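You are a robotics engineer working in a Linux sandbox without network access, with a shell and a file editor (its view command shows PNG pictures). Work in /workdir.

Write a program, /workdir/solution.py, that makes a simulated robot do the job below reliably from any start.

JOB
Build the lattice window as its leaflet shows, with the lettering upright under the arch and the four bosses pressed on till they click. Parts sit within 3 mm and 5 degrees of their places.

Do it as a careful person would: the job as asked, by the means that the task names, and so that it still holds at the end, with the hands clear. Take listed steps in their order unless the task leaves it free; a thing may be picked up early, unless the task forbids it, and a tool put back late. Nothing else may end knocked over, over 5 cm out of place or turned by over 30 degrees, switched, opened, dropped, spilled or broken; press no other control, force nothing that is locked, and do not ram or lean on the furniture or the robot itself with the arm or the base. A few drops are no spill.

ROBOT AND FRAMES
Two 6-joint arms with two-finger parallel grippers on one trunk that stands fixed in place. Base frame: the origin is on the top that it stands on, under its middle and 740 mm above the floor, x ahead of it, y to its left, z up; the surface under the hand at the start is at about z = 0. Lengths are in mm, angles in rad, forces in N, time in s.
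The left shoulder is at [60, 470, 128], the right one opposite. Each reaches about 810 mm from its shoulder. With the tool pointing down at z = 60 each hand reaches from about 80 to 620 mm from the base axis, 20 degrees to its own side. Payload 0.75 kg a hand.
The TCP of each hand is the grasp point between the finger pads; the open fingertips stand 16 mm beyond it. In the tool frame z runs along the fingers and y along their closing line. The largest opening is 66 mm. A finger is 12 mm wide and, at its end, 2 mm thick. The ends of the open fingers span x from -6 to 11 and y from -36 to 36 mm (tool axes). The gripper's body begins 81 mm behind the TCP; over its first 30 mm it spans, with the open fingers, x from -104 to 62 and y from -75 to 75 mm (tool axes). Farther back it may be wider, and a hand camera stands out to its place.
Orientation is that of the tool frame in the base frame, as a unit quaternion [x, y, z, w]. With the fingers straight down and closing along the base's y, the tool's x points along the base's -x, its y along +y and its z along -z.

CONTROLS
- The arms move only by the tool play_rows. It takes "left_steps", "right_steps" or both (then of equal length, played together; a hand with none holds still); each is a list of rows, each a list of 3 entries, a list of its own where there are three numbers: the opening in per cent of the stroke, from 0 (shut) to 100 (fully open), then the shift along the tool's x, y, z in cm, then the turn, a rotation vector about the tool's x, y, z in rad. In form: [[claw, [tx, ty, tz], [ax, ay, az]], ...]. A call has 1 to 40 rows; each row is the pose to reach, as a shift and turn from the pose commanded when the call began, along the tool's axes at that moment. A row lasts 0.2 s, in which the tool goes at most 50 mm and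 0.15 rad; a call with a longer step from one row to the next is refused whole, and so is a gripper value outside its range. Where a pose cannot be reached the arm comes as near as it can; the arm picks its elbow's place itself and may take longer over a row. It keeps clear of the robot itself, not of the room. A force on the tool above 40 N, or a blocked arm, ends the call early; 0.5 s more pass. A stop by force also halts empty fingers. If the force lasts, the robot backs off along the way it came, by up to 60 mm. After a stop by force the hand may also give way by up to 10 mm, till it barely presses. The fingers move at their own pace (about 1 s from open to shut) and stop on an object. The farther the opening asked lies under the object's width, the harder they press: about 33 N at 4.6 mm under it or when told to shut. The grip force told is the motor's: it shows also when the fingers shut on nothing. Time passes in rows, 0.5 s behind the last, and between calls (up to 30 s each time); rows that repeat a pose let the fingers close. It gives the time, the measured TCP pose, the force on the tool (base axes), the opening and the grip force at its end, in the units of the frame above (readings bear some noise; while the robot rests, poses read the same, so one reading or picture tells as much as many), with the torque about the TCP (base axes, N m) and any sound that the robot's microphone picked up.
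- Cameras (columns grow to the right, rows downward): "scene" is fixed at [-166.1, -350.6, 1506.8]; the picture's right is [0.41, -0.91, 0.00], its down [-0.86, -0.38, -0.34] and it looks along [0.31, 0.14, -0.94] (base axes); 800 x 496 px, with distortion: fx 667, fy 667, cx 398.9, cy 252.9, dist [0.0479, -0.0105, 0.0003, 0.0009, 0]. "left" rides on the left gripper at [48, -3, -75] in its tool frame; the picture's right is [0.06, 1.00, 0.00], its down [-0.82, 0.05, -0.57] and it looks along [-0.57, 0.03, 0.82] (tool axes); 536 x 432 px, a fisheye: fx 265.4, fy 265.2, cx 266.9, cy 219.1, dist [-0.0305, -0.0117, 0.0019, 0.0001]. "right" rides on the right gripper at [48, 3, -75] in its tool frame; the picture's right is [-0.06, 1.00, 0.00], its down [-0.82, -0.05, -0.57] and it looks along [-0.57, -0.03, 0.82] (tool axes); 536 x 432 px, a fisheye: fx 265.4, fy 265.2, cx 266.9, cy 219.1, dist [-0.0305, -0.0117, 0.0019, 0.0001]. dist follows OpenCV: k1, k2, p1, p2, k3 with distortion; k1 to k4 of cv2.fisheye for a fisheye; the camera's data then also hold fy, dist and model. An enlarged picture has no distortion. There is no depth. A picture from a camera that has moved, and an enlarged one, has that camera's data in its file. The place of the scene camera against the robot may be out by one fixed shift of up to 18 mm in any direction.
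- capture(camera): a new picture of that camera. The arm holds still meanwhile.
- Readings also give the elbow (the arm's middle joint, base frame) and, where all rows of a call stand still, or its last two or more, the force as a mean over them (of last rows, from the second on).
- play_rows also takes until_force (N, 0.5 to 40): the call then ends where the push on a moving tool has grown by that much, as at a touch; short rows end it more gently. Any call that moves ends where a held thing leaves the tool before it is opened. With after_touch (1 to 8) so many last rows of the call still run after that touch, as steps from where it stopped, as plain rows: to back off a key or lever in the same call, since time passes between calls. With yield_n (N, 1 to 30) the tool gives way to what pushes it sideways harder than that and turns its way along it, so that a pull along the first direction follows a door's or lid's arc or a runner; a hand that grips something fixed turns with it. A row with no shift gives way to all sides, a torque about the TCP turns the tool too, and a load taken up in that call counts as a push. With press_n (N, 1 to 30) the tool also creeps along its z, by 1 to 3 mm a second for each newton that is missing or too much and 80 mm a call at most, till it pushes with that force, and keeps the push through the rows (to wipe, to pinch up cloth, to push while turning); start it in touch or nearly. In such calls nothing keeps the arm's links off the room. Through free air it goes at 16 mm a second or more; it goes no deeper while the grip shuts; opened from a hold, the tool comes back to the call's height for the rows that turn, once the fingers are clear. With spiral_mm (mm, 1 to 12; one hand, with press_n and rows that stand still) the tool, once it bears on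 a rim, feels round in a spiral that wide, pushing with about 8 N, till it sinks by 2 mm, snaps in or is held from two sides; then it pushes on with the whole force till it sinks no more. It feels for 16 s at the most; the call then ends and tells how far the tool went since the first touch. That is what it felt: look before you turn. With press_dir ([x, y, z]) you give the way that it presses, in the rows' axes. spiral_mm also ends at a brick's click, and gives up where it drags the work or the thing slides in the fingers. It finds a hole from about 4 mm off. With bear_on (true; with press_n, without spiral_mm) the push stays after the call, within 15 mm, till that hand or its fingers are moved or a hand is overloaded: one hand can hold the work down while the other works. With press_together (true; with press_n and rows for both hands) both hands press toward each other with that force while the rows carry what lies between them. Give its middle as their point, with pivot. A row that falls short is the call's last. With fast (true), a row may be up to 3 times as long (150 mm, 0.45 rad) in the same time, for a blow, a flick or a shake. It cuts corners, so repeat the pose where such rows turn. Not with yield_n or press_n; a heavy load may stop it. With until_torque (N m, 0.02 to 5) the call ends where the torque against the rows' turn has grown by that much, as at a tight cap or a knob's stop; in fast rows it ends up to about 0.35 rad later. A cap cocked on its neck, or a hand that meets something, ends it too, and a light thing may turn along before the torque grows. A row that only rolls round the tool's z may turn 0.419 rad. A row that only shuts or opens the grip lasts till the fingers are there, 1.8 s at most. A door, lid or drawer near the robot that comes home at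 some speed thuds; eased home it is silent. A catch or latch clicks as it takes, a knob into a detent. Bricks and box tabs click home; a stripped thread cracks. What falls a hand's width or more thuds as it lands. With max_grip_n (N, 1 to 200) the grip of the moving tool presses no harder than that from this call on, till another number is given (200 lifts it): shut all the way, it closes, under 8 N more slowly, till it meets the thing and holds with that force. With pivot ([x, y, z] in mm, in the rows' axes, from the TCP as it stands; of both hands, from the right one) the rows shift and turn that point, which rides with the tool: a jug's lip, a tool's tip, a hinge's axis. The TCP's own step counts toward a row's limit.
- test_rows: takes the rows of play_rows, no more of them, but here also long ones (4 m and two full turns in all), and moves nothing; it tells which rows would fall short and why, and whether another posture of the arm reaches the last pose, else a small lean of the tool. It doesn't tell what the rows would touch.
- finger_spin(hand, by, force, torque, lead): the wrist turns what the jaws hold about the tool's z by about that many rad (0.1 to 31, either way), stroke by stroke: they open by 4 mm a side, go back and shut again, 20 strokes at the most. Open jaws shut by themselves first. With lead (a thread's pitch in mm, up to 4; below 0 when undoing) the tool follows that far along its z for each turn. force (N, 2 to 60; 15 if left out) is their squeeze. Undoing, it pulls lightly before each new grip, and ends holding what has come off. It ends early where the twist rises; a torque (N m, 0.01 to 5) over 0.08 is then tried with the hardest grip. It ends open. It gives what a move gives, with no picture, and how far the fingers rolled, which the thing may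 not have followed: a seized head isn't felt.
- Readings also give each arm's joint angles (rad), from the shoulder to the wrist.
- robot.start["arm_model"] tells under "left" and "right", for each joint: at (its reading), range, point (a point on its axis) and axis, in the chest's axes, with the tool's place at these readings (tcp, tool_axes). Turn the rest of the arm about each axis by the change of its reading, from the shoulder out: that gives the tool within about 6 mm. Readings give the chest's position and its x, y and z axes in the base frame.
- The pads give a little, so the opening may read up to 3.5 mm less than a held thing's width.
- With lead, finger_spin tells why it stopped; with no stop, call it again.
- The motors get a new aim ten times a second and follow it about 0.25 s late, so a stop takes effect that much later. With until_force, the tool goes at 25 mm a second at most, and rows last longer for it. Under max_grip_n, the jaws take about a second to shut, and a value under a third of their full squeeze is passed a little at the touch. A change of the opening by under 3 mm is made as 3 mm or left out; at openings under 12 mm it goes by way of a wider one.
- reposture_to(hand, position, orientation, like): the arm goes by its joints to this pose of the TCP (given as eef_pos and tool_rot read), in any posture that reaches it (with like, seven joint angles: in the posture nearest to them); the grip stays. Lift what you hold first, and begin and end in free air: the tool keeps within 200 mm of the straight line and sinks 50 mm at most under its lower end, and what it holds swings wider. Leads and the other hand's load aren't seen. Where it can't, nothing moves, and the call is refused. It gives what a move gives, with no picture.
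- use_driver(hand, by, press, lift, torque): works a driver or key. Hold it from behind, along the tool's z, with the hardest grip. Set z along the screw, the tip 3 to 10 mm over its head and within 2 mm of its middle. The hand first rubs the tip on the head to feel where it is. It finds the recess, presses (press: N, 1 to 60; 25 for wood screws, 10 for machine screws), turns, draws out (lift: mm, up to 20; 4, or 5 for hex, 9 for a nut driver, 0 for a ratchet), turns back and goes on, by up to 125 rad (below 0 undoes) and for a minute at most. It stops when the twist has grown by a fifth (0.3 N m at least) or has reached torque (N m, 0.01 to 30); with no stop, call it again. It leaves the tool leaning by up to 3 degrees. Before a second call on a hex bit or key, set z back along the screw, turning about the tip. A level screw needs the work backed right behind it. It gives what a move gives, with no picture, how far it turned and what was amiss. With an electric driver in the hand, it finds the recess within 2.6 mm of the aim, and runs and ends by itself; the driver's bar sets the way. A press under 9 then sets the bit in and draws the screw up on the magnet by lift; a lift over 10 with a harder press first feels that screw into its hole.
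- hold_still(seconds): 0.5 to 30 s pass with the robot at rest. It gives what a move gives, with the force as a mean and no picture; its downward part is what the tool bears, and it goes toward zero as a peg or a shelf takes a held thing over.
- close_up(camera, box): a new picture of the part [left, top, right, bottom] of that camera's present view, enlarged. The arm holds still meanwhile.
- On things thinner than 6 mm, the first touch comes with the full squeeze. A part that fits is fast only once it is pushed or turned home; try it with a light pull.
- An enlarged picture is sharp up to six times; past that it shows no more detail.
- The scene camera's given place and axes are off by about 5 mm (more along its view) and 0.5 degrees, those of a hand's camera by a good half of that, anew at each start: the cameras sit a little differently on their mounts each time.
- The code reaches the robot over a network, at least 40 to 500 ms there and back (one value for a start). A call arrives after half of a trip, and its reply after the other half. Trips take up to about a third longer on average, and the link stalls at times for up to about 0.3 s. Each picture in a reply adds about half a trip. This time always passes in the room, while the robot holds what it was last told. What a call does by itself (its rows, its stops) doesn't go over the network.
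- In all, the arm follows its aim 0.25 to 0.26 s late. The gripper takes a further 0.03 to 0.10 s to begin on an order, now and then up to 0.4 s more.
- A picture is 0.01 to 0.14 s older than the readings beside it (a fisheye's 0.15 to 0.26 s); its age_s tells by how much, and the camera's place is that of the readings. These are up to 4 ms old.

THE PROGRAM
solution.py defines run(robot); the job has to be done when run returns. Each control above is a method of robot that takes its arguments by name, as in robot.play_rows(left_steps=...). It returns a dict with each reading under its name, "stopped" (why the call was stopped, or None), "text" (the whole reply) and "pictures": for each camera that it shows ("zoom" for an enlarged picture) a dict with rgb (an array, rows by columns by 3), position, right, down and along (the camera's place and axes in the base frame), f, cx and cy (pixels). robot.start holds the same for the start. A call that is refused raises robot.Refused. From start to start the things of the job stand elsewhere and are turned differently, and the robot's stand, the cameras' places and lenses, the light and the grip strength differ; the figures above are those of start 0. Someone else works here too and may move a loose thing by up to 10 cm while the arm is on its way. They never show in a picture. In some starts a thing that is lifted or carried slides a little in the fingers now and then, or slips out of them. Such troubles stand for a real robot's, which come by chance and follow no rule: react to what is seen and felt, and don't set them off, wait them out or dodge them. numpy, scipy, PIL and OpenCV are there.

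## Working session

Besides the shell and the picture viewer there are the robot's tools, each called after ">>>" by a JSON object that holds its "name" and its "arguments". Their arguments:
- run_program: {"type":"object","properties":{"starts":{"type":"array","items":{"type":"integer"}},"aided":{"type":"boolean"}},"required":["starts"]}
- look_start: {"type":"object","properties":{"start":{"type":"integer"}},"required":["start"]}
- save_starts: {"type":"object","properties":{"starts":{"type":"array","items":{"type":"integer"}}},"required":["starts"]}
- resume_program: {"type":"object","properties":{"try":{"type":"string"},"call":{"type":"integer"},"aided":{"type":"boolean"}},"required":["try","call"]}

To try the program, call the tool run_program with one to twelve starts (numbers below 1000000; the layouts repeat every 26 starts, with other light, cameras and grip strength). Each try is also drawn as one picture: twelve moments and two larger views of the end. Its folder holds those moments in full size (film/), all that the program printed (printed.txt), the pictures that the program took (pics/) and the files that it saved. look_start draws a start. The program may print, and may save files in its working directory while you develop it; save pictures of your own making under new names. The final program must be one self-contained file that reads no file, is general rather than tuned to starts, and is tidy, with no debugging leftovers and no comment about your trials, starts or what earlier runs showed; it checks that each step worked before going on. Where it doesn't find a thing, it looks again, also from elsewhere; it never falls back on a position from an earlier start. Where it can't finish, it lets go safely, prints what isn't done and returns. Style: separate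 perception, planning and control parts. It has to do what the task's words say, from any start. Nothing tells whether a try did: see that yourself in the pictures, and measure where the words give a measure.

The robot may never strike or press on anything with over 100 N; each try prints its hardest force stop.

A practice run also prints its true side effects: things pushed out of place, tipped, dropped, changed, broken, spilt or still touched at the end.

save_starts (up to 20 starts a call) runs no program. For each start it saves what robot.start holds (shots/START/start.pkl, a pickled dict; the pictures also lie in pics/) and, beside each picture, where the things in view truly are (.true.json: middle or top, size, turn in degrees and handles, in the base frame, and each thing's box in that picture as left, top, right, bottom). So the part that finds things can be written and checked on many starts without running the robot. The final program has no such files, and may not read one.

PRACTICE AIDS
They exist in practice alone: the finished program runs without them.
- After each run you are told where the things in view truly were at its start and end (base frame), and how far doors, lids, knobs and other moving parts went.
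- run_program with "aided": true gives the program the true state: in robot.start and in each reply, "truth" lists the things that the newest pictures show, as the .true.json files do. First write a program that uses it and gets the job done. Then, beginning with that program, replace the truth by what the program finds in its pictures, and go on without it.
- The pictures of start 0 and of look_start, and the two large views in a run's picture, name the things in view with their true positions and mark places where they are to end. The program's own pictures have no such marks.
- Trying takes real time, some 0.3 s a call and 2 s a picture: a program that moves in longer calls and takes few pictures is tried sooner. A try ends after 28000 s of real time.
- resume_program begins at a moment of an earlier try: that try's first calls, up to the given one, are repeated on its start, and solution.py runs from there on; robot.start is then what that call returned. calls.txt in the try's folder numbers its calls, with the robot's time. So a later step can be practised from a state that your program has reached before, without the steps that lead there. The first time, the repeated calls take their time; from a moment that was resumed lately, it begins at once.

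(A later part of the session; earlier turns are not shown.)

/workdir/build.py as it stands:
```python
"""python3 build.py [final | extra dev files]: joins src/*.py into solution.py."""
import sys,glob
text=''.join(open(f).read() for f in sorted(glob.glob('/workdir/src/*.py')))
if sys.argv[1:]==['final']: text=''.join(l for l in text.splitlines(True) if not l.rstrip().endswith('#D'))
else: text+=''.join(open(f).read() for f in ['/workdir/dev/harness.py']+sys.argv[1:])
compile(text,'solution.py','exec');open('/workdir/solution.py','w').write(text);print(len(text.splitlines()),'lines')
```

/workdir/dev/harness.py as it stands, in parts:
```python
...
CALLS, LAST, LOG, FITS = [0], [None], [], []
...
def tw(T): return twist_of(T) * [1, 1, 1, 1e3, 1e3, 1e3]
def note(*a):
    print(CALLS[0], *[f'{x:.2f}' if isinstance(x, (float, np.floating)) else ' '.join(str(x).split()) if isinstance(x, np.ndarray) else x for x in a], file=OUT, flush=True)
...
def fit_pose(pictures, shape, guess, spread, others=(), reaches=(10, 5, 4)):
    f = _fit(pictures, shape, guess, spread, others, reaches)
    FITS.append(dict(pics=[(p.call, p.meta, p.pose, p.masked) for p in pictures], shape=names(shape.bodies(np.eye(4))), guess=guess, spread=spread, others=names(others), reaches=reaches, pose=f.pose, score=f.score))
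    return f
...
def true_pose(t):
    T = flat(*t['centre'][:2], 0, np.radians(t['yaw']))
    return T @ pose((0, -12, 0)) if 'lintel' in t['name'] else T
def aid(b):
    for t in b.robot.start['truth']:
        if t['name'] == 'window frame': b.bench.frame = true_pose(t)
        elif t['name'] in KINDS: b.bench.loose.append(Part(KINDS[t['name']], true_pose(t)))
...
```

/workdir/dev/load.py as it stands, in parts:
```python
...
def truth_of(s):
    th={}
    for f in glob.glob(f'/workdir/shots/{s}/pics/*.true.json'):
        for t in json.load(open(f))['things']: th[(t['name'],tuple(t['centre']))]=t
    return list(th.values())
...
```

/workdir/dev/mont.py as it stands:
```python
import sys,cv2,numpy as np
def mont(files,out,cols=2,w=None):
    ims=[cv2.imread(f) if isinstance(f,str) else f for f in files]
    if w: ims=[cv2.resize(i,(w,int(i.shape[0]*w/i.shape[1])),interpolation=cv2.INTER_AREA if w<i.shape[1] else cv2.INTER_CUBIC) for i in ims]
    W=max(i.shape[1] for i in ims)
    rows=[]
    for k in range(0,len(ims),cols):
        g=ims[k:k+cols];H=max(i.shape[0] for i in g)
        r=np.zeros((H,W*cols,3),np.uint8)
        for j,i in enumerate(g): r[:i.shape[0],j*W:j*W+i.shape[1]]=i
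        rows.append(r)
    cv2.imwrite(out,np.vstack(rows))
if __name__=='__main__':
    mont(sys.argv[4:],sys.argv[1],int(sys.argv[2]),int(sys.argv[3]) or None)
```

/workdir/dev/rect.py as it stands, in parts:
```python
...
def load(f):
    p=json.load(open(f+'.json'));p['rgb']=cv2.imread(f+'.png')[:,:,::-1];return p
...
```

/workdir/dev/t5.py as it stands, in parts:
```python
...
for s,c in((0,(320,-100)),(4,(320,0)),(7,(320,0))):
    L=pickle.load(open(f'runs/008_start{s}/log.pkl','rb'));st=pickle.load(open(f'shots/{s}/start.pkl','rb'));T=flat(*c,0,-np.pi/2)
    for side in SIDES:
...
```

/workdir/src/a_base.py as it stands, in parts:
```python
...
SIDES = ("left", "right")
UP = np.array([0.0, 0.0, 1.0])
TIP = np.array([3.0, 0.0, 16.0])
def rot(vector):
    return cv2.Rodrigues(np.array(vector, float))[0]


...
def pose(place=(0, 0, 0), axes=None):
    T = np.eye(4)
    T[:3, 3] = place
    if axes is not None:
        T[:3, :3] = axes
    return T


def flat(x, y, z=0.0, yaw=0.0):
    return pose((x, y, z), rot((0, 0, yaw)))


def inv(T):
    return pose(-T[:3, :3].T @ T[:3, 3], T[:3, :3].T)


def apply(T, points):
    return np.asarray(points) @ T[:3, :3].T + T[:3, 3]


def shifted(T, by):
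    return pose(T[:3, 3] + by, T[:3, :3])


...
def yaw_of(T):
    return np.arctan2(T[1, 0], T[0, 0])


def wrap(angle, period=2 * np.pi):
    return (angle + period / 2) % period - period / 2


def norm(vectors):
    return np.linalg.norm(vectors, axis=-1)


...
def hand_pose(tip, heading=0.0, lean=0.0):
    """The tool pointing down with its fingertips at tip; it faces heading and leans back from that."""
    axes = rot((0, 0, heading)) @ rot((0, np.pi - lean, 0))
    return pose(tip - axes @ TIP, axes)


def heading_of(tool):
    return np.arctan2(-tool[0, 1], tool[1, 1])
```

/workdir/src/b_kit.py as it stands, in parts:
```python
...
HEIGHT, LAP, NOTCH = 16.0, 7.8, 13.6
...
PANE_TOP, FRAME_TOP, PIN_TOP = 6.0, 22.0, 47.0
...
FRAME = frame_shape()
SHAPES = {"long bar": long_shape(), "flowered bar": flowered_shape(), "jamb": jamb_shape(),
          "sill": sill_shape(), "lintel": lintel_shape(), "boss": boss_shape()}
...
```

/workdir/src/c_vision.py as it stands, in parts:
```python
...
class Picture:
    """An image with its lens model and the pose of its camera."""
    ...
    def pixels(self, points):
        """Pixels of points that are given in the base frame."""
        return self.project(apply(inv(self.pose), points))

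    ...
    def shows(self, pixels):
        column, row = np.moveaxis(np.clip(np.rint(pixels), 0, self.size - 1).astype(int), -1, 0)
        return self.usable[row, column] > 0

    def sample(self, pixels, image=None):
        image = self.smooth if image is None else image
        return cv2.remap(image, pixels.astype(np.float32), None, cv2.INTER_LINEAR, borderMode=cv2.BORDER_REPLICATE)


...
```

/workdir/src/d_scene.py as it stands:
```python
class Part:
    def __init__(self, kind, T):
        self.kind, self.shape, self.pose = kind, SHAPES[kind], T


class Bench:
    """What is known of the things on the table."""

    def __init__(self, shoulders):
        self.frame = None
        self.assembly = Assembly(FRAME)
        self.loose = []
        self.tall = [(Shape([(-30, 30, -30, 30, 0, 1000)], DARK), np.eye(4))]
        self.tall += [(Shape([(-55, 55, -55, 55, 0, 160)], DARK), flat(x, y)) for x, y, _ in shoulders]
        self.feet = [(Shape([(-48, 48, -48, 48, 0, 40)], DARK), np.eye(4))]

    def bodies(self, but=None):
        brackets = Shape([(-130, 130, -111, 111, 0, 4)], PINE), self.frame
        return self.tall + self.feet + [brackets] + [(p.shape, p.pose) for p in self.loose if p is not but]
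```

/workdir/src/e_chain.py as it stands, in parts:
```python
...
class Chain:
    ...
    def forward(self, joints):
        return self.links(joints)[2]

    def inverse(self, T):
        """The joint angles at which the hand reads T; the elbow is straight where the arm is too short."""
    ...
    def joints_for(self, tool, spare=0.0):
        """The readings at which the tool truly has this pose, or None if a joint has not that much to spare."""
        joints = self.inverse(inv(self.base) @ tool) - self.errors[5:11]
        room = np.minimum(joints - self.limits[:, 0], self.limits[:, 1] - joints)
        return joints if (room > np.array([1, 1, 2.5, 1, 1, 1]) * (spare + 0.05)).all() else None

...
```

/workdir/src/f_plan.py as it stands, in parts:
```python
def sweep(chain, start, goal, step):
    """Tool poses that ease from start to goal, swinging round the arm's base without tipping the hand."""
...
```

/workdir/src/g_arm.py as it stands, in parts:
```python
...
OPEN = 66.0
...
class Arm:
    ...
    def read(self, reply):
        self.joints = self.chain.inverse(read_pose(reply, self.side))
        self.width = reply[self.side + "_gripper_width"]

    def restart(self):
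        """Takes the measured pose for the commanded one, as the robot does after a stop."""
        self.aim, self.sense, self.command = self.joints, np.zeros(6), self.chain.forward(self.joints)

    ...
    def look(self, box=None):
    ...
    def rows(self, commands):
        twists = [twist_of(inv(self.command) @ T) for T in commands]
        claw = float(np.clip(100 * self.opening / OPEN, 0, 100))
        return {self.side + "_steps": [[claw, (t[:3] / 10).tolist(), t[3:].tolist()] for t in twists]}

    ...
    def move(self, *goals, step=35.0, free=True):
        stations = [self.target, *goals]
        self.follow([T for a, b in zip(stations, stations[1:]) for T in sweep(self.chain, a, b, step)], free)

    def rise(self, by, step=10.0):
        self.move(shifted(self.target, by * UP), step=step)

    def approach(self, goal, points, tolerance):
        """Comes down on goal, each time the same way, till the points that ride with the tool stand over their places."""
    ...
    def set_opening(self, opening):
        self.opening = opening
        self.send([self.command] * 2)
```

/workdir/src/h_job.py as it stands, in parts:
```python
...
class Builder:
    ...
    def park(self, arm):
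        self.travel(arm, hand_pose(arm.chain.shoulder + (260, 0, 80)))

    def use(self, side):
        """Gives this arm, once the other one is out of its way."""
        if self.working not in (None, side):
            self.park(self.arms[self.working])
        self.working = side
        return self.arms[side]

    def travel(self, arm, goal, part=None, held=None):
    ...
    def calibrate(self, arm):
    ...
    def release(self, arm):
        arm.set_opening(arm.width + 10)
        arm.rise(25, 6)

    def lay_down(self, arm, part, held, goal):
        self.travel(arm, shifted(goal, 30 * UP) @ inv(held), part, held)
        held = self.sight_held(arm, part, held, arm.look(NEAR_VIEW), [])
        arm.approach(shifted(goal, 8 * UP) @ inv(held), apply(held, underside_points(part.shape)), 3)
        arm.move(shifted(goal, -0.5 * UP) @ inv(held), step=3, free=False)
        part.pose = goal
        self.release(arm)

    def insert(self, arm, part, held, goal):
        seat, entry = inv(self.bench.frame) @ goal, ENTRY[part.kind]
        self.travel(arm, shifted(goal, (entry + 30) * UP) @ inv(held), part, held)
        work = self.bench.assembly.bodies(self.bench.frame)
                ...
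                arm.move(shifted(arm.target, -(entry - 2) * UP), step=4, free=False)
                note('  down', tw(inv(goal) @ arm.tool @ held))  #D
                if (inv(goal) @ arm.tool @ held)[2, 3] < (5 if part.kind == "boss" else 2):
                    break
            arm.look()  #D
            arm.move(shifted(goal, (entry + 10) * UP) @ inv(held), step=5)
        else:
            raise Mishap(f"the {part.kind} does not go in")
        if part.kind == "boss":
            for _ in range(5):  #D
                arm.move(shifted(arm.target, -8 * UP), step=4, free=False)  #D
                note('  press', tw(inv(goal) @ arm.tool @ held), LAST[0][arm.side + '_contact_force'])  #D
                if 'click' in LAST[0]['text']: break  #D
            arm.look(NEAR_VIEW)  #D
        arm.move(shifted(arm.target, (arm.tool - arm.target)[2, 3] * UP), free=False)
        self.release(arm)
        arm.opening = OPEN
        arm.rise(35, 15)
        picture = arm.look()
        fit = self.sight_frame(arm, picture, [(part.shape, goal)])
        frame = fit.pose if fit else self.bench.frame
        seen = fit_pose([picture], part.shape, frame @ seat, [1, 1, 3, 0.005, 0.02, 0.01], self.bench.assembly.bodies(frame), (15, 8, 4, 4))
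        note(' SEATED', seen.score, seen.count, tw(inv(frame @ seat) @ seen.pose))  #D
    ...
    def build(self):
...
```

View /workdir/dev/a.jpg

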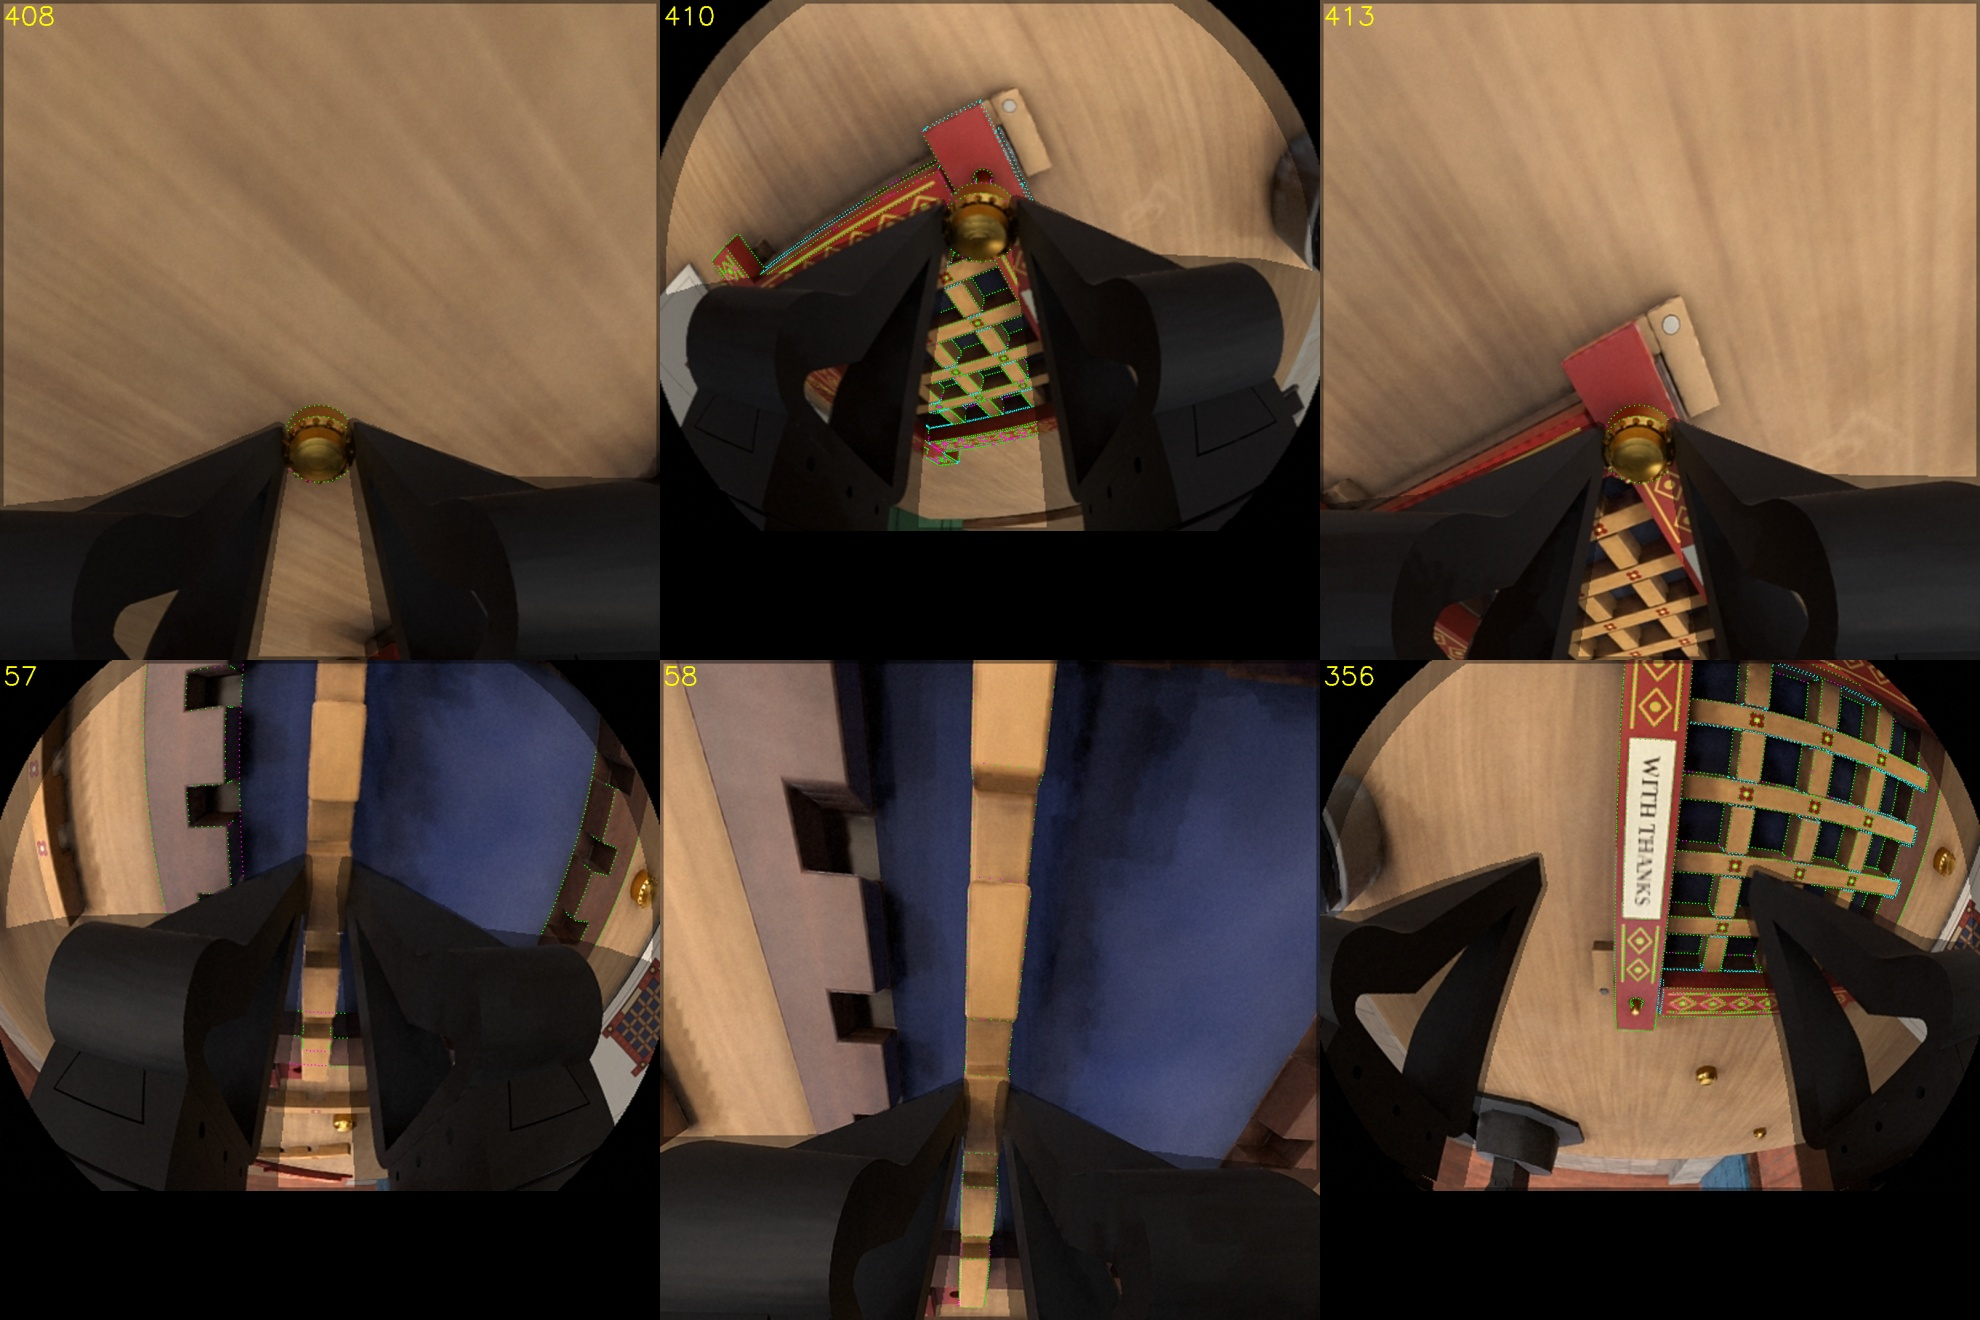

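```bash
cd /workdir && python3 - <<'E'
p='src/h_job.py';s=open(p).read()
a=s.index('        if part.kind == "boss":\n            for _ in range(5)');b=s.index("        arm.move(shifted(arm.target, (arm.tool - arm.target)[2, 3] * UP), free=False)")
s=s[:a]+s[b:]
s=s.replace("""        self.release(arm)
        arm.opening = OPEN
""","""        self.release(arm)
        if part.kind == "boss":
            self.press(arm, goal)
        arm.opening = OPEN
""")
open(p,'w').write(s)
E
cat > dev/x1.py <<'E'
N=[0]
def press(self,arm,goal):
    N[0]+=1
    def see(tag):
        p=arm.look([167,80,367,280]);f=fit_pose([p],SHAPES['boss'],goal,[.3,.3,3,.005,.005,.001]);note(tag,f.score,tw(inv(goal)@f.pose))
    see(' before')
    T=shifted(arm.target,goal[:3,3]+HEIGHT*UP-apply(arm.target,TIP))
    arm.set_opening(0)
    arm.approach(shifted(T,6*UP),TIP[None],0.7)
    if N[0]==2:
        arm.move(shifted(T,1*UP),free=False)
        r=self.robot.play_rows(**arm.rows([arm.command]*15),press_n=27);arm.read(r)
        note('  press_n',apply(arm.tool,TIP)-apply(T,TIP),r[arm.side+'_contact_force'],list(r.keys()),r['stopped'])
        U=arm.chain.forward(arm.chain.joints_for(shifted(T,30*UP)))
        r=self.robot.play_rows(**arm.rows([shifted(arm.command,25*UP)]*2));arm.read(r);note('  up25',apply(arm.tool,TIP)-apply(T,TIP))
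        r=self.robot.reposture_to(hand=arm.side,position=U[:3,3].tolist(),orientation=Rotation.from_matrix(U[:3,:3]).as_quat().tolist(),like=r[arm.side+'_joint angles']);arm.read(r)
        note('  repost',r['time'],(arm.chain.inverse(U)-arm.joints)*1e3);arm.restart();arm.command=U
        arm.rise(15);note('  after up',(arm.joints-arm.aim)*1e3)
        arm.rise(-15);note('  after down',(arm.joints-arm.aim)*1e3)
    else:
        for k in range(25):
            arm.move(shifted(arm.target,-3*UP),step=3,free=False)
            F=LAST[0][arm.side+'_contact_force']
            note('  press',apply(arm.tool,TIP)-apply(T,TIP),F)
            if 'click' in LAST[0]['text'] or norm(np.array(F))>33:note(list(LAST[0].keys()));break
        arm.look()
        arm.move(shifted(T,15*UP),step=6)
    arm.set_opening(40);see(' after')
Builder.press=press
def resumed(b):
    try:b.build()
    finally:
        arm=b.arms['right'];b.use('right');b.park(arm)
        for T in (hand_pose(np.array([300,-400,50.])),hand_pose(np.array([60,-60,5.]),1.57),hand_pose(np.array([700,0,50.])),hand_pose(np.array([170,-400,5.]),2.6)):
            r=b.robot.test_rows(**arm.rows([T]));note({k:v for k,v in r.items() if k!='pictures'})
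E
python3 build.py dev/x1.py
```

```text
1303 lines
```

>>> {"name": "resume_program", "arguments": {"try": "009_start1", "call": 399}}

```text
start 1: the program ran to its end; ended at 898 s after 98 calls; force stops 0; side effects: none; picture: runs/010_start1/film.png
truly, at the start (base frame, mm): long lattice bar middle [282.0, 280.0, 8.0], turned 77.0 degrees; long lattice bar middle [81.0, 201.0, 8.0], turned -82.0 degrees; long lattice bar middle [154.0, 266.0, 8.0], turned -108.0 degrees; flowered lattice bar middle [479.0, -382.0, 8.0], turned 42.0 degrees; flowered lattice bar middle [156.0, 45.0, 8.0], turned 85.0 degrees; flowered lattice bar middle [247.0, -205.0, 8.0], turned -176.0 degrees; flowered lattice bar middle [254.0, -382.0, 8.0], turned -156.0 degrees; window jamb middle [189.0, -155.0, 8.0], turned 4.0 degrees; window jamb middle [276.0, -535.0, 8.0], turned -34.0 degrees; window sill middle [378.0, 333.0, 8.0], turned -89.0 degrees; arched lintel middle [459.0, 355.0, 8.0], turned -90.0 degrees; corner boss middle [471.0, 6.0, 8.0], turned -5.0 degrees; corner boss middle [464.0, -122.0, 8.0], turned -153.0 degrees; corner boss middle [314.0, -254.0, 8.0], turned -6.0 degrees; corner boss middle [455.0, -478.0, 8.0], turned 64.0 degrees; window frame middle [320.0, 0.0, 24.0], turned -90.0 degrees
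truly, at the end (base frame, mm): long lattice bar middle [282.0, -1.0, 14.0], turned 90.0 degrees; long lattice bar middle [359.0, 0.0, 14.0], turned -90.0 degrees; long lattice bar middle [320.0, 0.0, 14.0], turned -90.0 degrees; flowered lattice bar middle [320.0, 19.0, 14.0], turned 0.0 degrees; flowered lattice bar middle [320.0, 57.0, 14.0], turned -179.0 degrees; flowered lattice bar middle [321.0, -19.0, 14.0], turned -180.0 degrees; flowered lattice bar middle [321.0, -58.0, 14.0], turned -179.0 degrees; window jamb middle [320.0, -103.0, 30.0], turned 1.0 degrees; window jamb middle [319.0, 103.0, 30.0], turned -179.0 degrees; window sill middle [236.0, -2.0, 30.0], turned -90.0 degrees; arched lintel middle [415.0, 1.0, 30.0], turned -90.0 degrees; corner boss middle [473.0, 4.0, 8.0], turned -4.0 degrees; corner boss middle [464.0, -122.0, 8.0], turned -153.0 degrees; corner boss middle [237.0, -104.0, 47.0], turned 21.0 degrees; corner boss middle [405.0, -103.0, 47.0], turned 113.0 degrees
n build
    held = self.pick(arm, move.part, move.grip)
  File "solution.py", line 1101, in pick
    raise Mishap(f"the fingers missed the {part.kind}")
<run_path>.Mishap: the fingers missed the boss
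```

```bash
cd /workdir; ls runs | tail -2; grep -vE "appr|frame|held| part " runs/010*/notes.txt | cut -c1-700
```

```text
009_start4
010_start1
400 CHECKPOINT t 735.30 cpu 0.92
400 MOVE boss right 0.00 seat 2 from [ 314. -254.] to [ 236. -103.] grip 0.00 0.00
406   at grip [-0.8 -0.2 0.8 2.3 -3.1 -2. ]
407   width 21.60 [-0.7 -0.5 1.3 4.2 -2.4 -2. ]
415   hover [ 0.2 -0.1 12. 2.5 -2.9 1.3]
416   peck [ 0.1 0.2 7. -0.8 -7.5 3.9]
422   hover [ 0.1 -0.4 12.3 -1.4 -3.2 -1. ]
423   peck [ 0.2 -0.2 4.5 -1.8 -1.4 -1.3]
424   down [ 0.1 0.2 2.5 0.4 -3. 0.2]
428  before 0.68 [-0.7 -0.1 2.5 0.2 -1.5 -0. ]
431   press [ 0.4 -0.9 2.8] [0.7, 2.6, 4.7]
432   press [ 0.9 -0.3 1.5] [2.2, 4.0, 11.7]
433   press [ 1. -0.1 1.4] [1.7, 4.8, 16.7]
434    TEXT heard: snap
434   press [1.1 0.1 0.5] [0.1, 1.9, 17.7]
435   press [1.1 0.1 0.5] [0.5, 0.2, 22.2]
436   press [1. 0.1 0.5] [-0.6, -1.3, 29.7]
437   press [1.1 0.1 0.5] [-2.6, -2.2, 33.9]
437 ['stopped', 'text', 'time', 'left_eef_pos', 'left_tool_rot', 'left_contact_force', 'left_torque', 'left_gripper_width', 'left_gripper_force', 'left_joint angles', 'left_elbow', 'right_eef_pos', 'right_tool_rot', 'right_contact_force', 'right_torque', 'right_gripper_width', 'right_gripper_force', 'right_joint angles', 'right_elbow', "right joints allow a turn about the tool's z of", 'chest position', 'chest axes', 'pictures']
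441  after 0.73 [-0.4 0.3 1.3 -0.5 -1.4 -0. ]
443  SEATED 0.66 62.00 [ 0.3 0.8 -0.9 0.1 -6.6 0. ]
444 CHECKPOINT t 803.00 cpu 6.66
444 MOVE boss right 0.00 seat 3 from [ 455. -478.] to [ 404. -103.] grip 0.00 0.00
450   at grip [-0.3 -1. -0.7 2.5 1.1 -1.4]
451   width 20.40 [-0.3 -0.9 -0.4 2.5 -0.9 0.7]
462   hover [-0.2 -0.4 12.1 1.1 -2.1 -4.6]
463   peck [-0. -0.4 4.5 1.1 -0.1 3.3]
464   down [-0. -0.5 1. 3.1 1.9 3.2]
468  before 0.76 [-0.2 -0.1 2.5 -1.5 -0.2 -0. ]
474    TEXT heard: snap
474   press_n [0. 0.8 0.1] [-4.2, -3.9, 31.4] ['stopped', 'text', 'time', 'left_eef_pos', 'left_tool_rot', 'left_contact_force', 'left_mean force', 'left_torque', 'left_gripper_width', 'left_gripper_force', 'left_joint angles', 'left_elbow', 'right_eef_pos', 'right_tool_rot', 'right_contact_force', 'right_mean force', 'right_torque', 'right_gripper_width', 'right_gripper_force', 'right_joint angles', 'right_elbow', "right joints allow a turn about the tool's z of", 'chest position', 'chest axes', 'heard', 'pictures'] None
475   up25 [-0.9 -1.2 0.2]
476   repost 862.90 [ 2.3 -18.5 -17.5 -2.1 9. 3.5]
477   after up [ 0.2 9.6 -2.4 0.9 3.6 2.1]
478   after down [ 1.1 15.6 5.9 0.6 -1.7 1.2]
480  after 0.76 [ 0.1 -0.1 1.4 -0.7 -0.1 0. ]
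482  SEATED 0.62 60.00 [ 0.2 -0.1 -1. -0. 0.4 0. ]
483 CHECKPOINT t 871.00 cpu 10.61
483 MOVE boss left 1.66 seat 1 from [471. 6.] to [404. 103.] grip 0.00 0.28
490   at grip [ -5.5 4.7 -9.2 -6.5 -19.4 -6. ]
491   width 0.00 [ -5.7 0.6 -11.4 -0.8 -23.8 0.5]
494 {'stopped': None, 'text': 'every row is in reach', 'every row is in reach': ''}
495 {'stopped': None, 'text': "right hand would fall short: row 1 (row 1: the arm would meet the robot's body; short by 15.0 mm and 0.052 rad; no clear posture reaches the last pose from here; it does with the tool turned by [0.367, 0.367, 0.0] rad about the base axes)", 'right hand would fall short': "row 1 (row 1: the arm would meet the robot's body; short by 15.0 mm and 0.052 rad; no clear posture reaches the last pose from here; it does with the tool turned by [0.367, 0.367, 0.0] rad about the base axes)"}
496 {'stopped': None, 'text': 'right hand would fall short: row 1 (row 1: the arm is stretched; short by 244.0 mm and 0.017 rad; no clear posture reaches the last pose from here)', 'right hand would fall short': 'row 1 (row 1: the arm is stretched; short by 244.0 mm and 0.017 rad; no clear posture reaches the last pose from here)'}
497 {'stopped': None, 'text': "right hand would fall short: row 1 (row 1: the arm would meet the robot's body; short by 76.0 mm and 0.75 rad; no clear posture reaches the last pose from here)", 'right hand would fall short': "row 1 (row 1: the arm would meet the robot's body; short by 76.0 mm and 0.75 rad; no clear posture reaches the last pose from here)"}
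497 Traceback (most recent call last):
  File "solution.py", line 1261, in run
    resumed(b)
    ~~~~~~~^^^
  File "solution.py", line 1299, in resumed
    try:b.build()
        ~~~~~~~^^
  File "solution.py", line 1171, in build
  File "solution.py", line 1101, in pick
    raise Mishap(f"the fingers missed the {part.kind}")
<run_path>.Mishap: the fingers missed the boss
```

```bash
cd /workdir
cat > dev/t7.py <<'E'
from load import *
from scipy.optimize import least_squares
ims=[]
for s in range(26):
    st=pickle.load(open(f'shots/{s}/start.pkl','rb'));p=Picture(st['pictures']['scene'])
    fr=[true_pose(t) for t in truth_of(s) if t['name']=='window frame'];fr=fr[0] if fr else flat(320,-100,0,-np.pi/2)
    f=fit_pose([p],FRAME,fr,[12,12,1,.001,.001,.01],reaches=(15,8,4));p.pose=fr@inv(f.pose)@p.pose
    x,y=np.meshgrid(np.arange(950,350,-2.),np.arange(400,-400,-2.),indexing='ij')
    px=p.pixels(np.stack([x,y,0*x],-1));im=(p.sample(px,p.rgb)*p.shows(px)[...,None]).astype(np.uint8)[:,:,::-1].copy()
    for X in (500,600):im[(950-X)//2,::4]=(255,0,0)
    for Y in (-200,0,200):im[::4,(400-Y)//2]=(255,0,0)
    cv2.putText(im,f'{s} {p.pose[:3,3].astype(int)}',(5,20),0,.6,(0,255,255),2);ims.append(im)
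mont([ims[i] for i in (0,1,2,4,5,6,7,8,9,11,12,14,15,16,18,19,21,23,24,25)],'dev/a.jpg',5,380)
E
python3 dev/t7.py
```

```text
(no output)
```

View /workdir/dev/a.jpg

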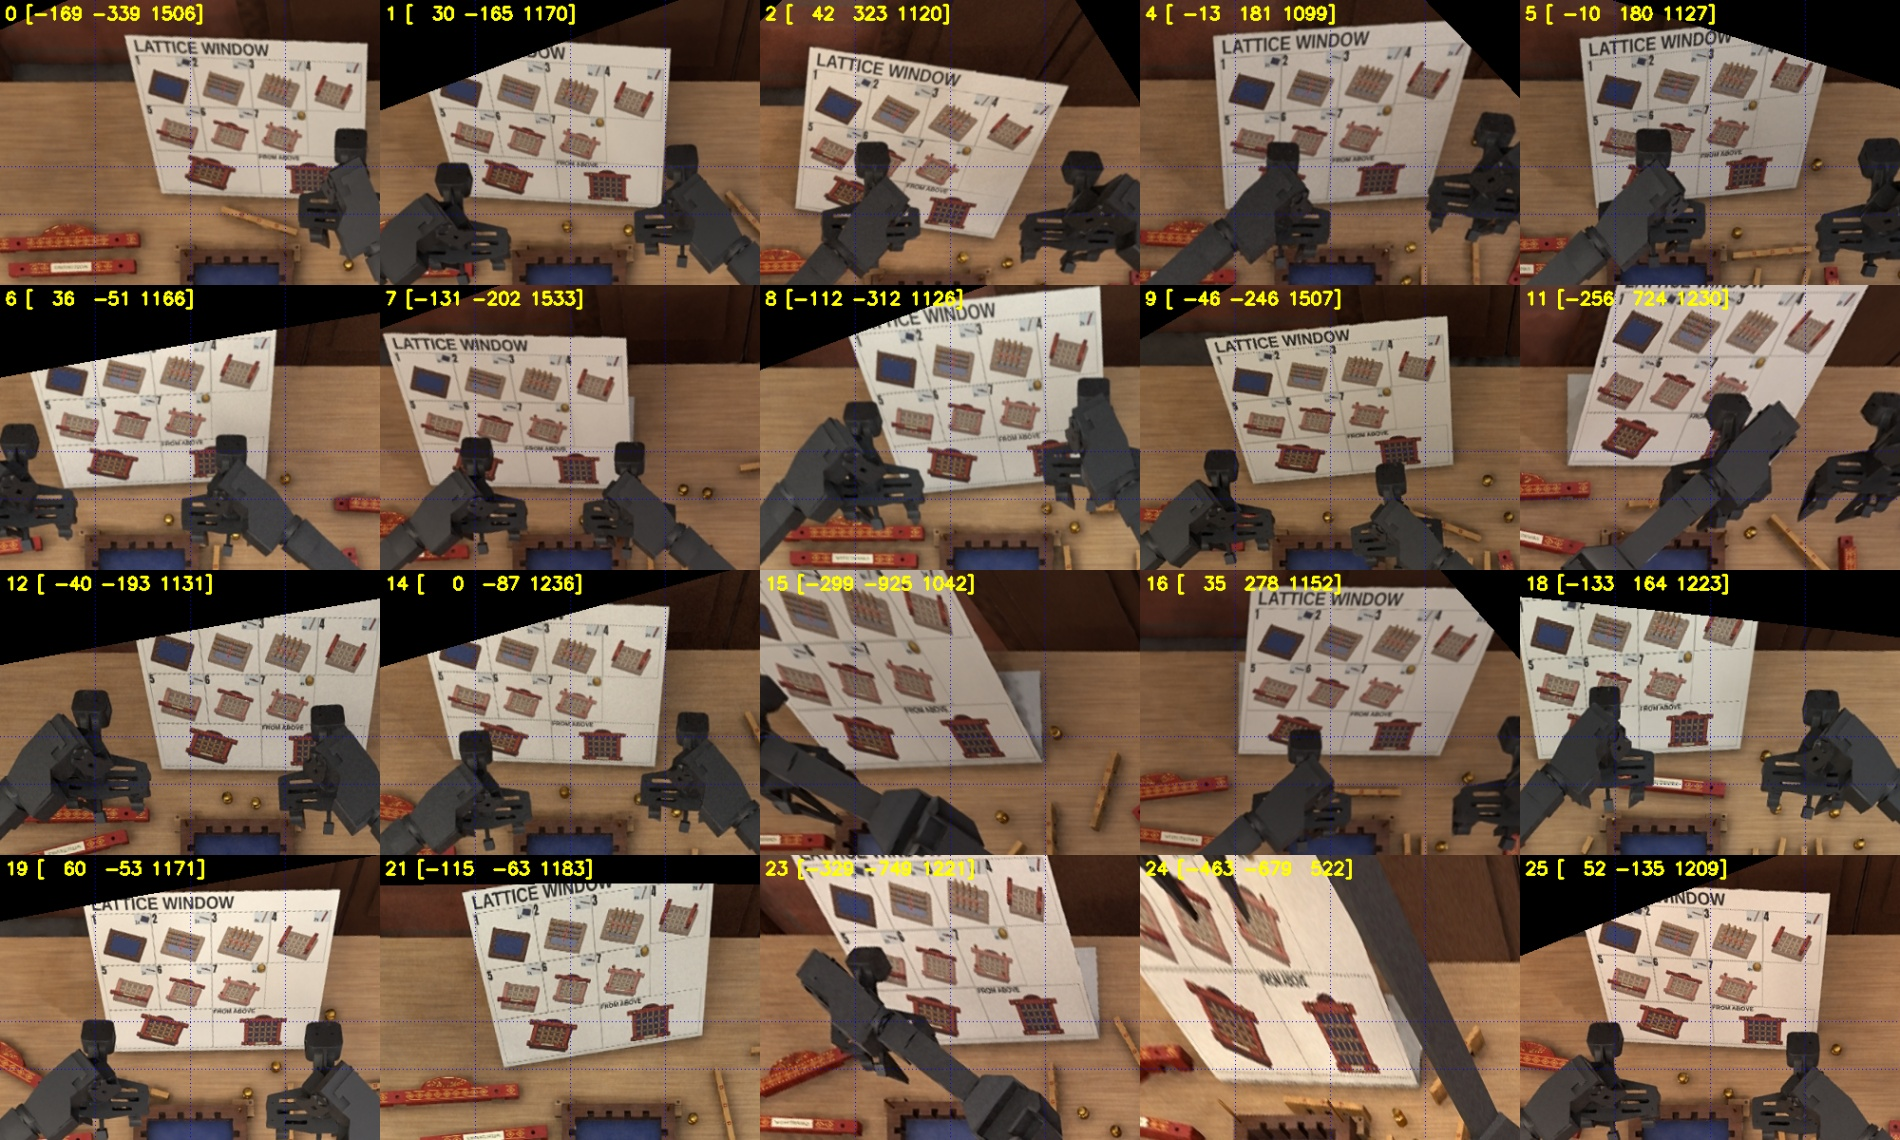

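```bash
cd /workdir && sed -n '/^483 MOVE/,/^491/p' runs/010_start1/notes.txt | cut -c1-140; ls runs/010_start1/film; python3 - <<'E'
import sys;sys.path.insert(0,'dev')
from load import *
L,F=pickle.load(open('runs/010_start1/log.pkl','rb'))
for e in L:
    if 484<e['call']<492:print(e['call'],e['t'],e['side'],apply(e['tool'],TIP),heading_of(e['tool']),e['force'],e['width'],(e['q']-e['aim'])*1e3)
fs=sorted(glob.glob('runs/010_start1/film/*'))
own=sorted(glob.glob('runs/010_start1/own/*'))
mont([cv2.imread(fs[-2])[:300,200:600],cv2.imread(fs[-1])[:300,200:600],own[-1]],'dev/a.jpg',3,640)
E
```

```text
483 MOVE boss left 1.66 seat 1 from [471. 6.] to [404. 103.] grip 0.00 0.28
486   part 0.74 84.00 [ 0.2 -0.4 -0.9 -0.5 -0.6 0. ]
487    appr [ 1. -1.6] 1.99 2.16 2.73 [ 3.3 1. -9.1 -10.1 1. 3.6]
488    appr [0.5 0.3] 0.78 -1.98 -1.55 [ 1.2 3.1 -0.2 -7.8 -1.8 -1.1]
489   part 0.73 82.00 [ 0. 0.1 -0.5 -0.7 -0.8 0. ]
490   at grip [ -5.5 4.7 -9.2 -6.5 -19.4 -6. ]
491   width 0.00 [ -5.7 0.6 -11.4 -0.8 -23.8 0.5]
00_0s.png
01_44s.png
02_76s.png
03_113s.png
04_161s.png
05_208s.png
06_298s.png
07_368s.png
08_512s.png
09_713s.png
10_792s.png
11_898s.png
485 881.1 left [468.32   2.39  73.7 ] -0.8828292714856771 [-7.5, 9.3, 0.6] 66.0 [  9.45   6.49 -12.42  -7.39   6.25  -0.86]
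487 884.2 left [472.41   4.06  26.17] -0.8737984457755874 [1.5, -3.4, 5.4] 36.0 [  3.31   0.98  -9.07 -10.15   1.03   3.57]
488 886.7 left [471.81   6.02  21.84] -0.8759694524038283 [0.5, -1.5, 3.1] 36.0 [ 1.18  3.15 -0.21 -7.84 -1.78 -1.11]
490 889.0 left [476.83   6.44  14.04] -0.8650611073581445 [8.9, -7.2, 8.9] 35.6 [ -6.29 -11.86  -2.87  -4.75  -4.82   1.86]
491 890.5 left [473.42   4.03  16.17] -0.8728570699553742 [-0.9, 2.1, 11.7] 0.0 [ -1.11 -20.57   7.5    0.09 -10.76  -1.84]
```

View /workdir/dev/a.jpg

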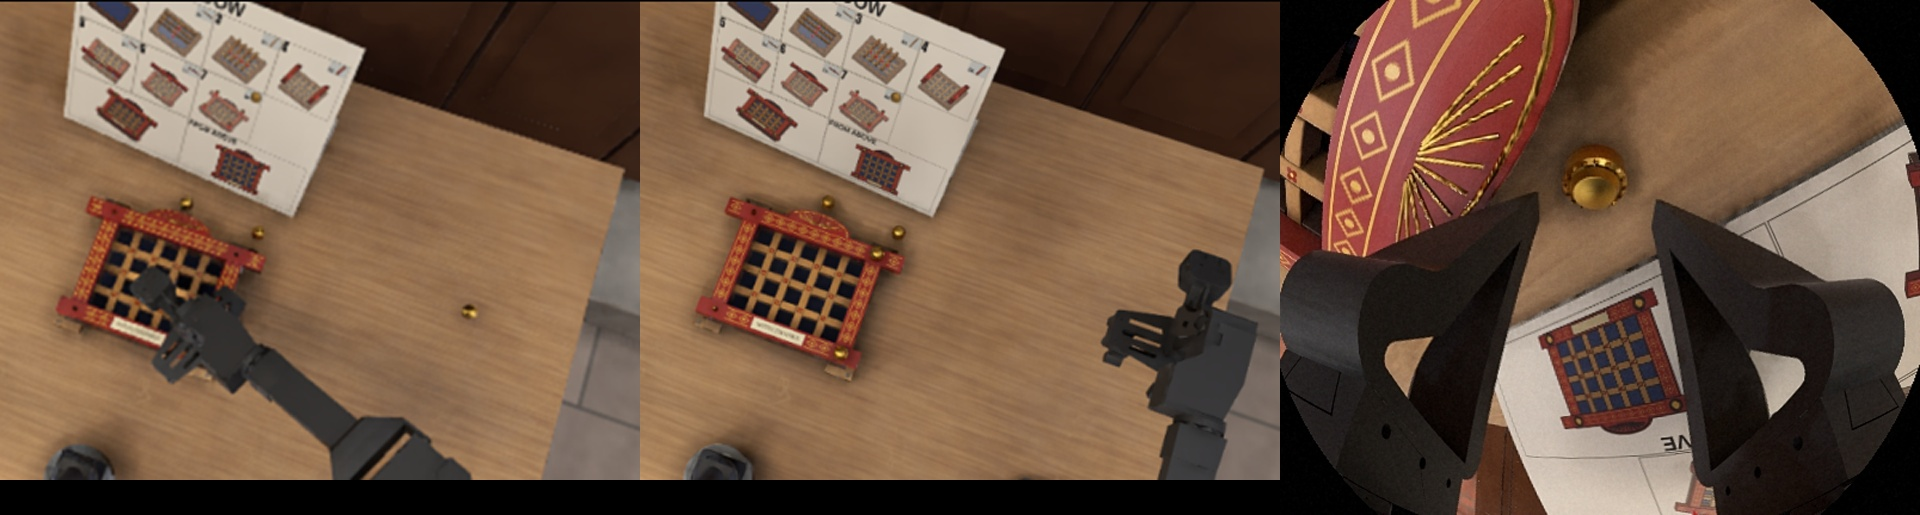

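```bash
cd /workdir
python3 - <<'E'
p='/workdir/src/d_scene.py';s=open(p).read()
s='''class Plan:
    """A level grid over a part of the table, on which pictures are laid out as seen from above."""

    CELL = 2.0

    def __init__(self, low, high, z):
        self.low = np.array(low, float)
        x, y = np.meshgrid(*[np.arange(a, b, self.CELL) for a, b in zip(low, high)], indexing="ij")
        self.points = np.stack([x, y, np.full_like(x, z)], -1)

    def view(self, picture):
        """The colour of each cell, and whether the picture shows it."""
        pixels = picture.pixels(self.points)
        return picture.sample(pixels, cv2.GaussianBlur(picture.rgb, (0, 0), 0.8)), picture.shows(pixels)

    def blobs(self, mask, area):
        """The x and y of the cells of each patch of at least that area, the largest first."""
        labels = ndimage.label(mask)[0]
        sizes = np.bincount(labels.ravel()) * self.CELL ** 2
        return [self.points[labels == k][:, :2] for k in np.argsort(-sizes) if k and sizes[k] >= area]


def hues(rgb):
    """How red and how yellow colours are, whatever the light's strength."""
    logs = np.log(rgb + 4)
    return logs[..., 0] - logs[..., 1], logs[..., 1] - logs[..., 2]


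def find_frame(picture):
    """The frame's pose, found by its blue pane, with its y pointing away from the robot; or None."""
    plan = Plan((0, -600), (700, 600), (PANE_TOP + FRAME_TOP) / 2)
    rgb, shown = plan.view(picture)
    fits = []
    for blob in plan.blobs(ndimage.binary_opening(shown & (sum(hues(rgb)) < -0.1), iterations=3), 8000)[:4]:
        corners = cv2.boxPoints(cv2.minAreaRect(blob.astype(np.float32)))
        x, y = max(np.diff(corners[:3], axis=0), key=norm)
        guess = flat(*corners.mean(0), 0, np.arctan2(y, x) % np.pi - np.pi)
        fits.append(fit_pose([picture], FRAME, guess, [8, 8, 8, 0.02, 0.02, 0.04], (), (30, 15, 8, 4)))
    best = max(fits, key=lambda fit: fit.score, default=None)
    note('find_frame', [round(f.score, 2) for f in fits], best and best.pose[:3, 3])  #D
    return level(best.pose) if best and best.score > 0.45 else None


'''+s
open(p,'w').write(s)
p='/workdir/src/a_base.py';s=open(p).read()
s=s.replace('''def wrap(''','''def level(T, z=0.0):
    return flat(T[0, 3], T[1, 3], z, yaw_of(T))


def wrap(''')
open(p,'w').write(s)
E
cat > dev/x2.py <<'E'
def _run(robot):
    b=Builder(robot);out=dict(truth=robot.start['truth'],pics=[],tests=[])
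    for arm in b.arms.values():b.park(arm)
    p=Picture(robot.capture(camera='scene')['pictures']['scene']);out['scene']=(p.call,p.meta,p.pose,None)
    b.bench.frame=find_frame(p)
    if b.bench.frame is None:aid(b)
    rng=np.random.default_rng(int(abs(robot.start['left_eef_pos'][0])*10))
    for side in SIDES[::-1]:
        arm=b.use(side);b.calibrate(arm);sg=-np.sign(arm.chain.shoulder[1])
        for bearing,radius in ((1.35,430),(0.8,470),(0.2,470),(-0.4,470),(-1.0,430),(-0.9,240),(0.2,240),(1.2,240)):
            b.travel(arm,hand_pose(arm.chain.shoulder*(1,1,0)+rot(sg*bearing*UP)@(radius,0,200),sg*bearing))
            p=arm.look();out['pics'].append((p.call,p.meta,p.pose,p.masked))
        for k in range(60):
            if k<30:
                tip=np.array([rng.uniform(60,190),rng.uniform(-40,200)*-sg,4])
            else:
                a=sg*rng.uniform(-1.3,1.7);tip=arm.chain.shoulder*(1,1,0)+rot(a*UP)@(rng.uniform(130,230),0,4)
            d=tip-arm.chain.shoulder;T=hand_pose(tip,np.arctan2(d[1],d[0])+rng.uniform(-2.8,2.8),rng.choice([0,0,.28]))
            if arm.chain.joints_for(T,.1) is None:continue
            r=robot.test_rows(**arm.rows(sweep(arm.chain,arm.command,T,150)));out['tests'].append((side,T,r['text']))
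    out['errors']={s:a.chain.errors for s,a in b.arms.items()};out['frame']=b.bench.frame
    pickle.dump(out,open('survey.pkl','wb'))
E
python3 build.py dev/x2.py; cat > dev/t8.py <<'E'
from load import *
def note(*a):print(*a,end=' ')
for s in range(26):
    st=pickle.load(open(f'shots/{s}/start.pkl','rb'));print(s,end=' ');T=find_frame(Picture(st['pictures']['scene']));print(None if T is None else np.degrees(yaw_of(T)).round(1))
E
sed -i 's/^def note(\*a):print(\*a,end=" ")//' dev/t8.py; python3 - <<'E'
import sys;sys.path.insert(0,'/workdir/dev')
import load
load.note=lambda *a:print(*a[1:],end=' ')
exec(open('/workdir/dev/t8.py').read())
E
```

```text
1337 lines
0 [np.float64(0.84)] [ 321.94 -106.08   -0.07] -89.4
1 [np.float64(0.76)] [316.45   9.51   6.38] -90.3
2 [np.float64(0.77)] [266.42  51.36   2.6 ] -90.1
3 [np.float64(0.5)] [308.67 -89.82  -6.63] -89.2
4 [np.float64(0.74)] [327.23   1.16  15.66] -89.7
5 [np.float64(0.68)] [313.91 116.2    9.19] -89.7
6 [np.float64(0.71)] [313.6   97.67  10.37] -89.9
7 [np.float64(0.75)] [324.14 -14.42   8.97] -90.3
8 [np.float64(0.78)] [ 321.2  -107.22   -3.64] -89.7
9 [np.float64(0.75)] [315.19   8.67   2.88] -90.3
10 [np.float64(0.74)] [322.69  -8.47   8.76] -89.8
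11 [np.float64(0.63)] [324.6  104.81   9.74] -89.8
12 [np.float64(0.8)] [ 306.87 -100.15    9.12] -89.5
13 [np.float64(0.85)] [335.9  -10.13  15.74] -89.8
14 [np.float64(0.71)] [325.43   2.39   8.92] -89.7
15 [np.float64(0.56)] [331.58 110.03   4.62] -90.2
16 [np.float64(0.6)] [321.8   -4.51   6.95] -89.6
17 [np.float64(0.78)] [332.73   1.24  12.62] -89.8
18 [np.float64(0.8)] [319.89 111.06  18.58] -90.0
19 [np.float64(0.68)] [319.17  -7.24   7.73] -90.2
20 [np.float64(0.8)] [311.3   -8.03   0.63] -89.7
21 [np.float64(0.81)] [316.64 -84.66   3.06] -89.7
22 [np.float64(0.71)] [318.71  93.14  -6.31] -90.1
23 [np.float64(0.74)] [320.61  20.69  12.44] -90.1
24 [] None None
25 [np.float64(0.75)] [303.04  44.69  14.46] -89.8
```

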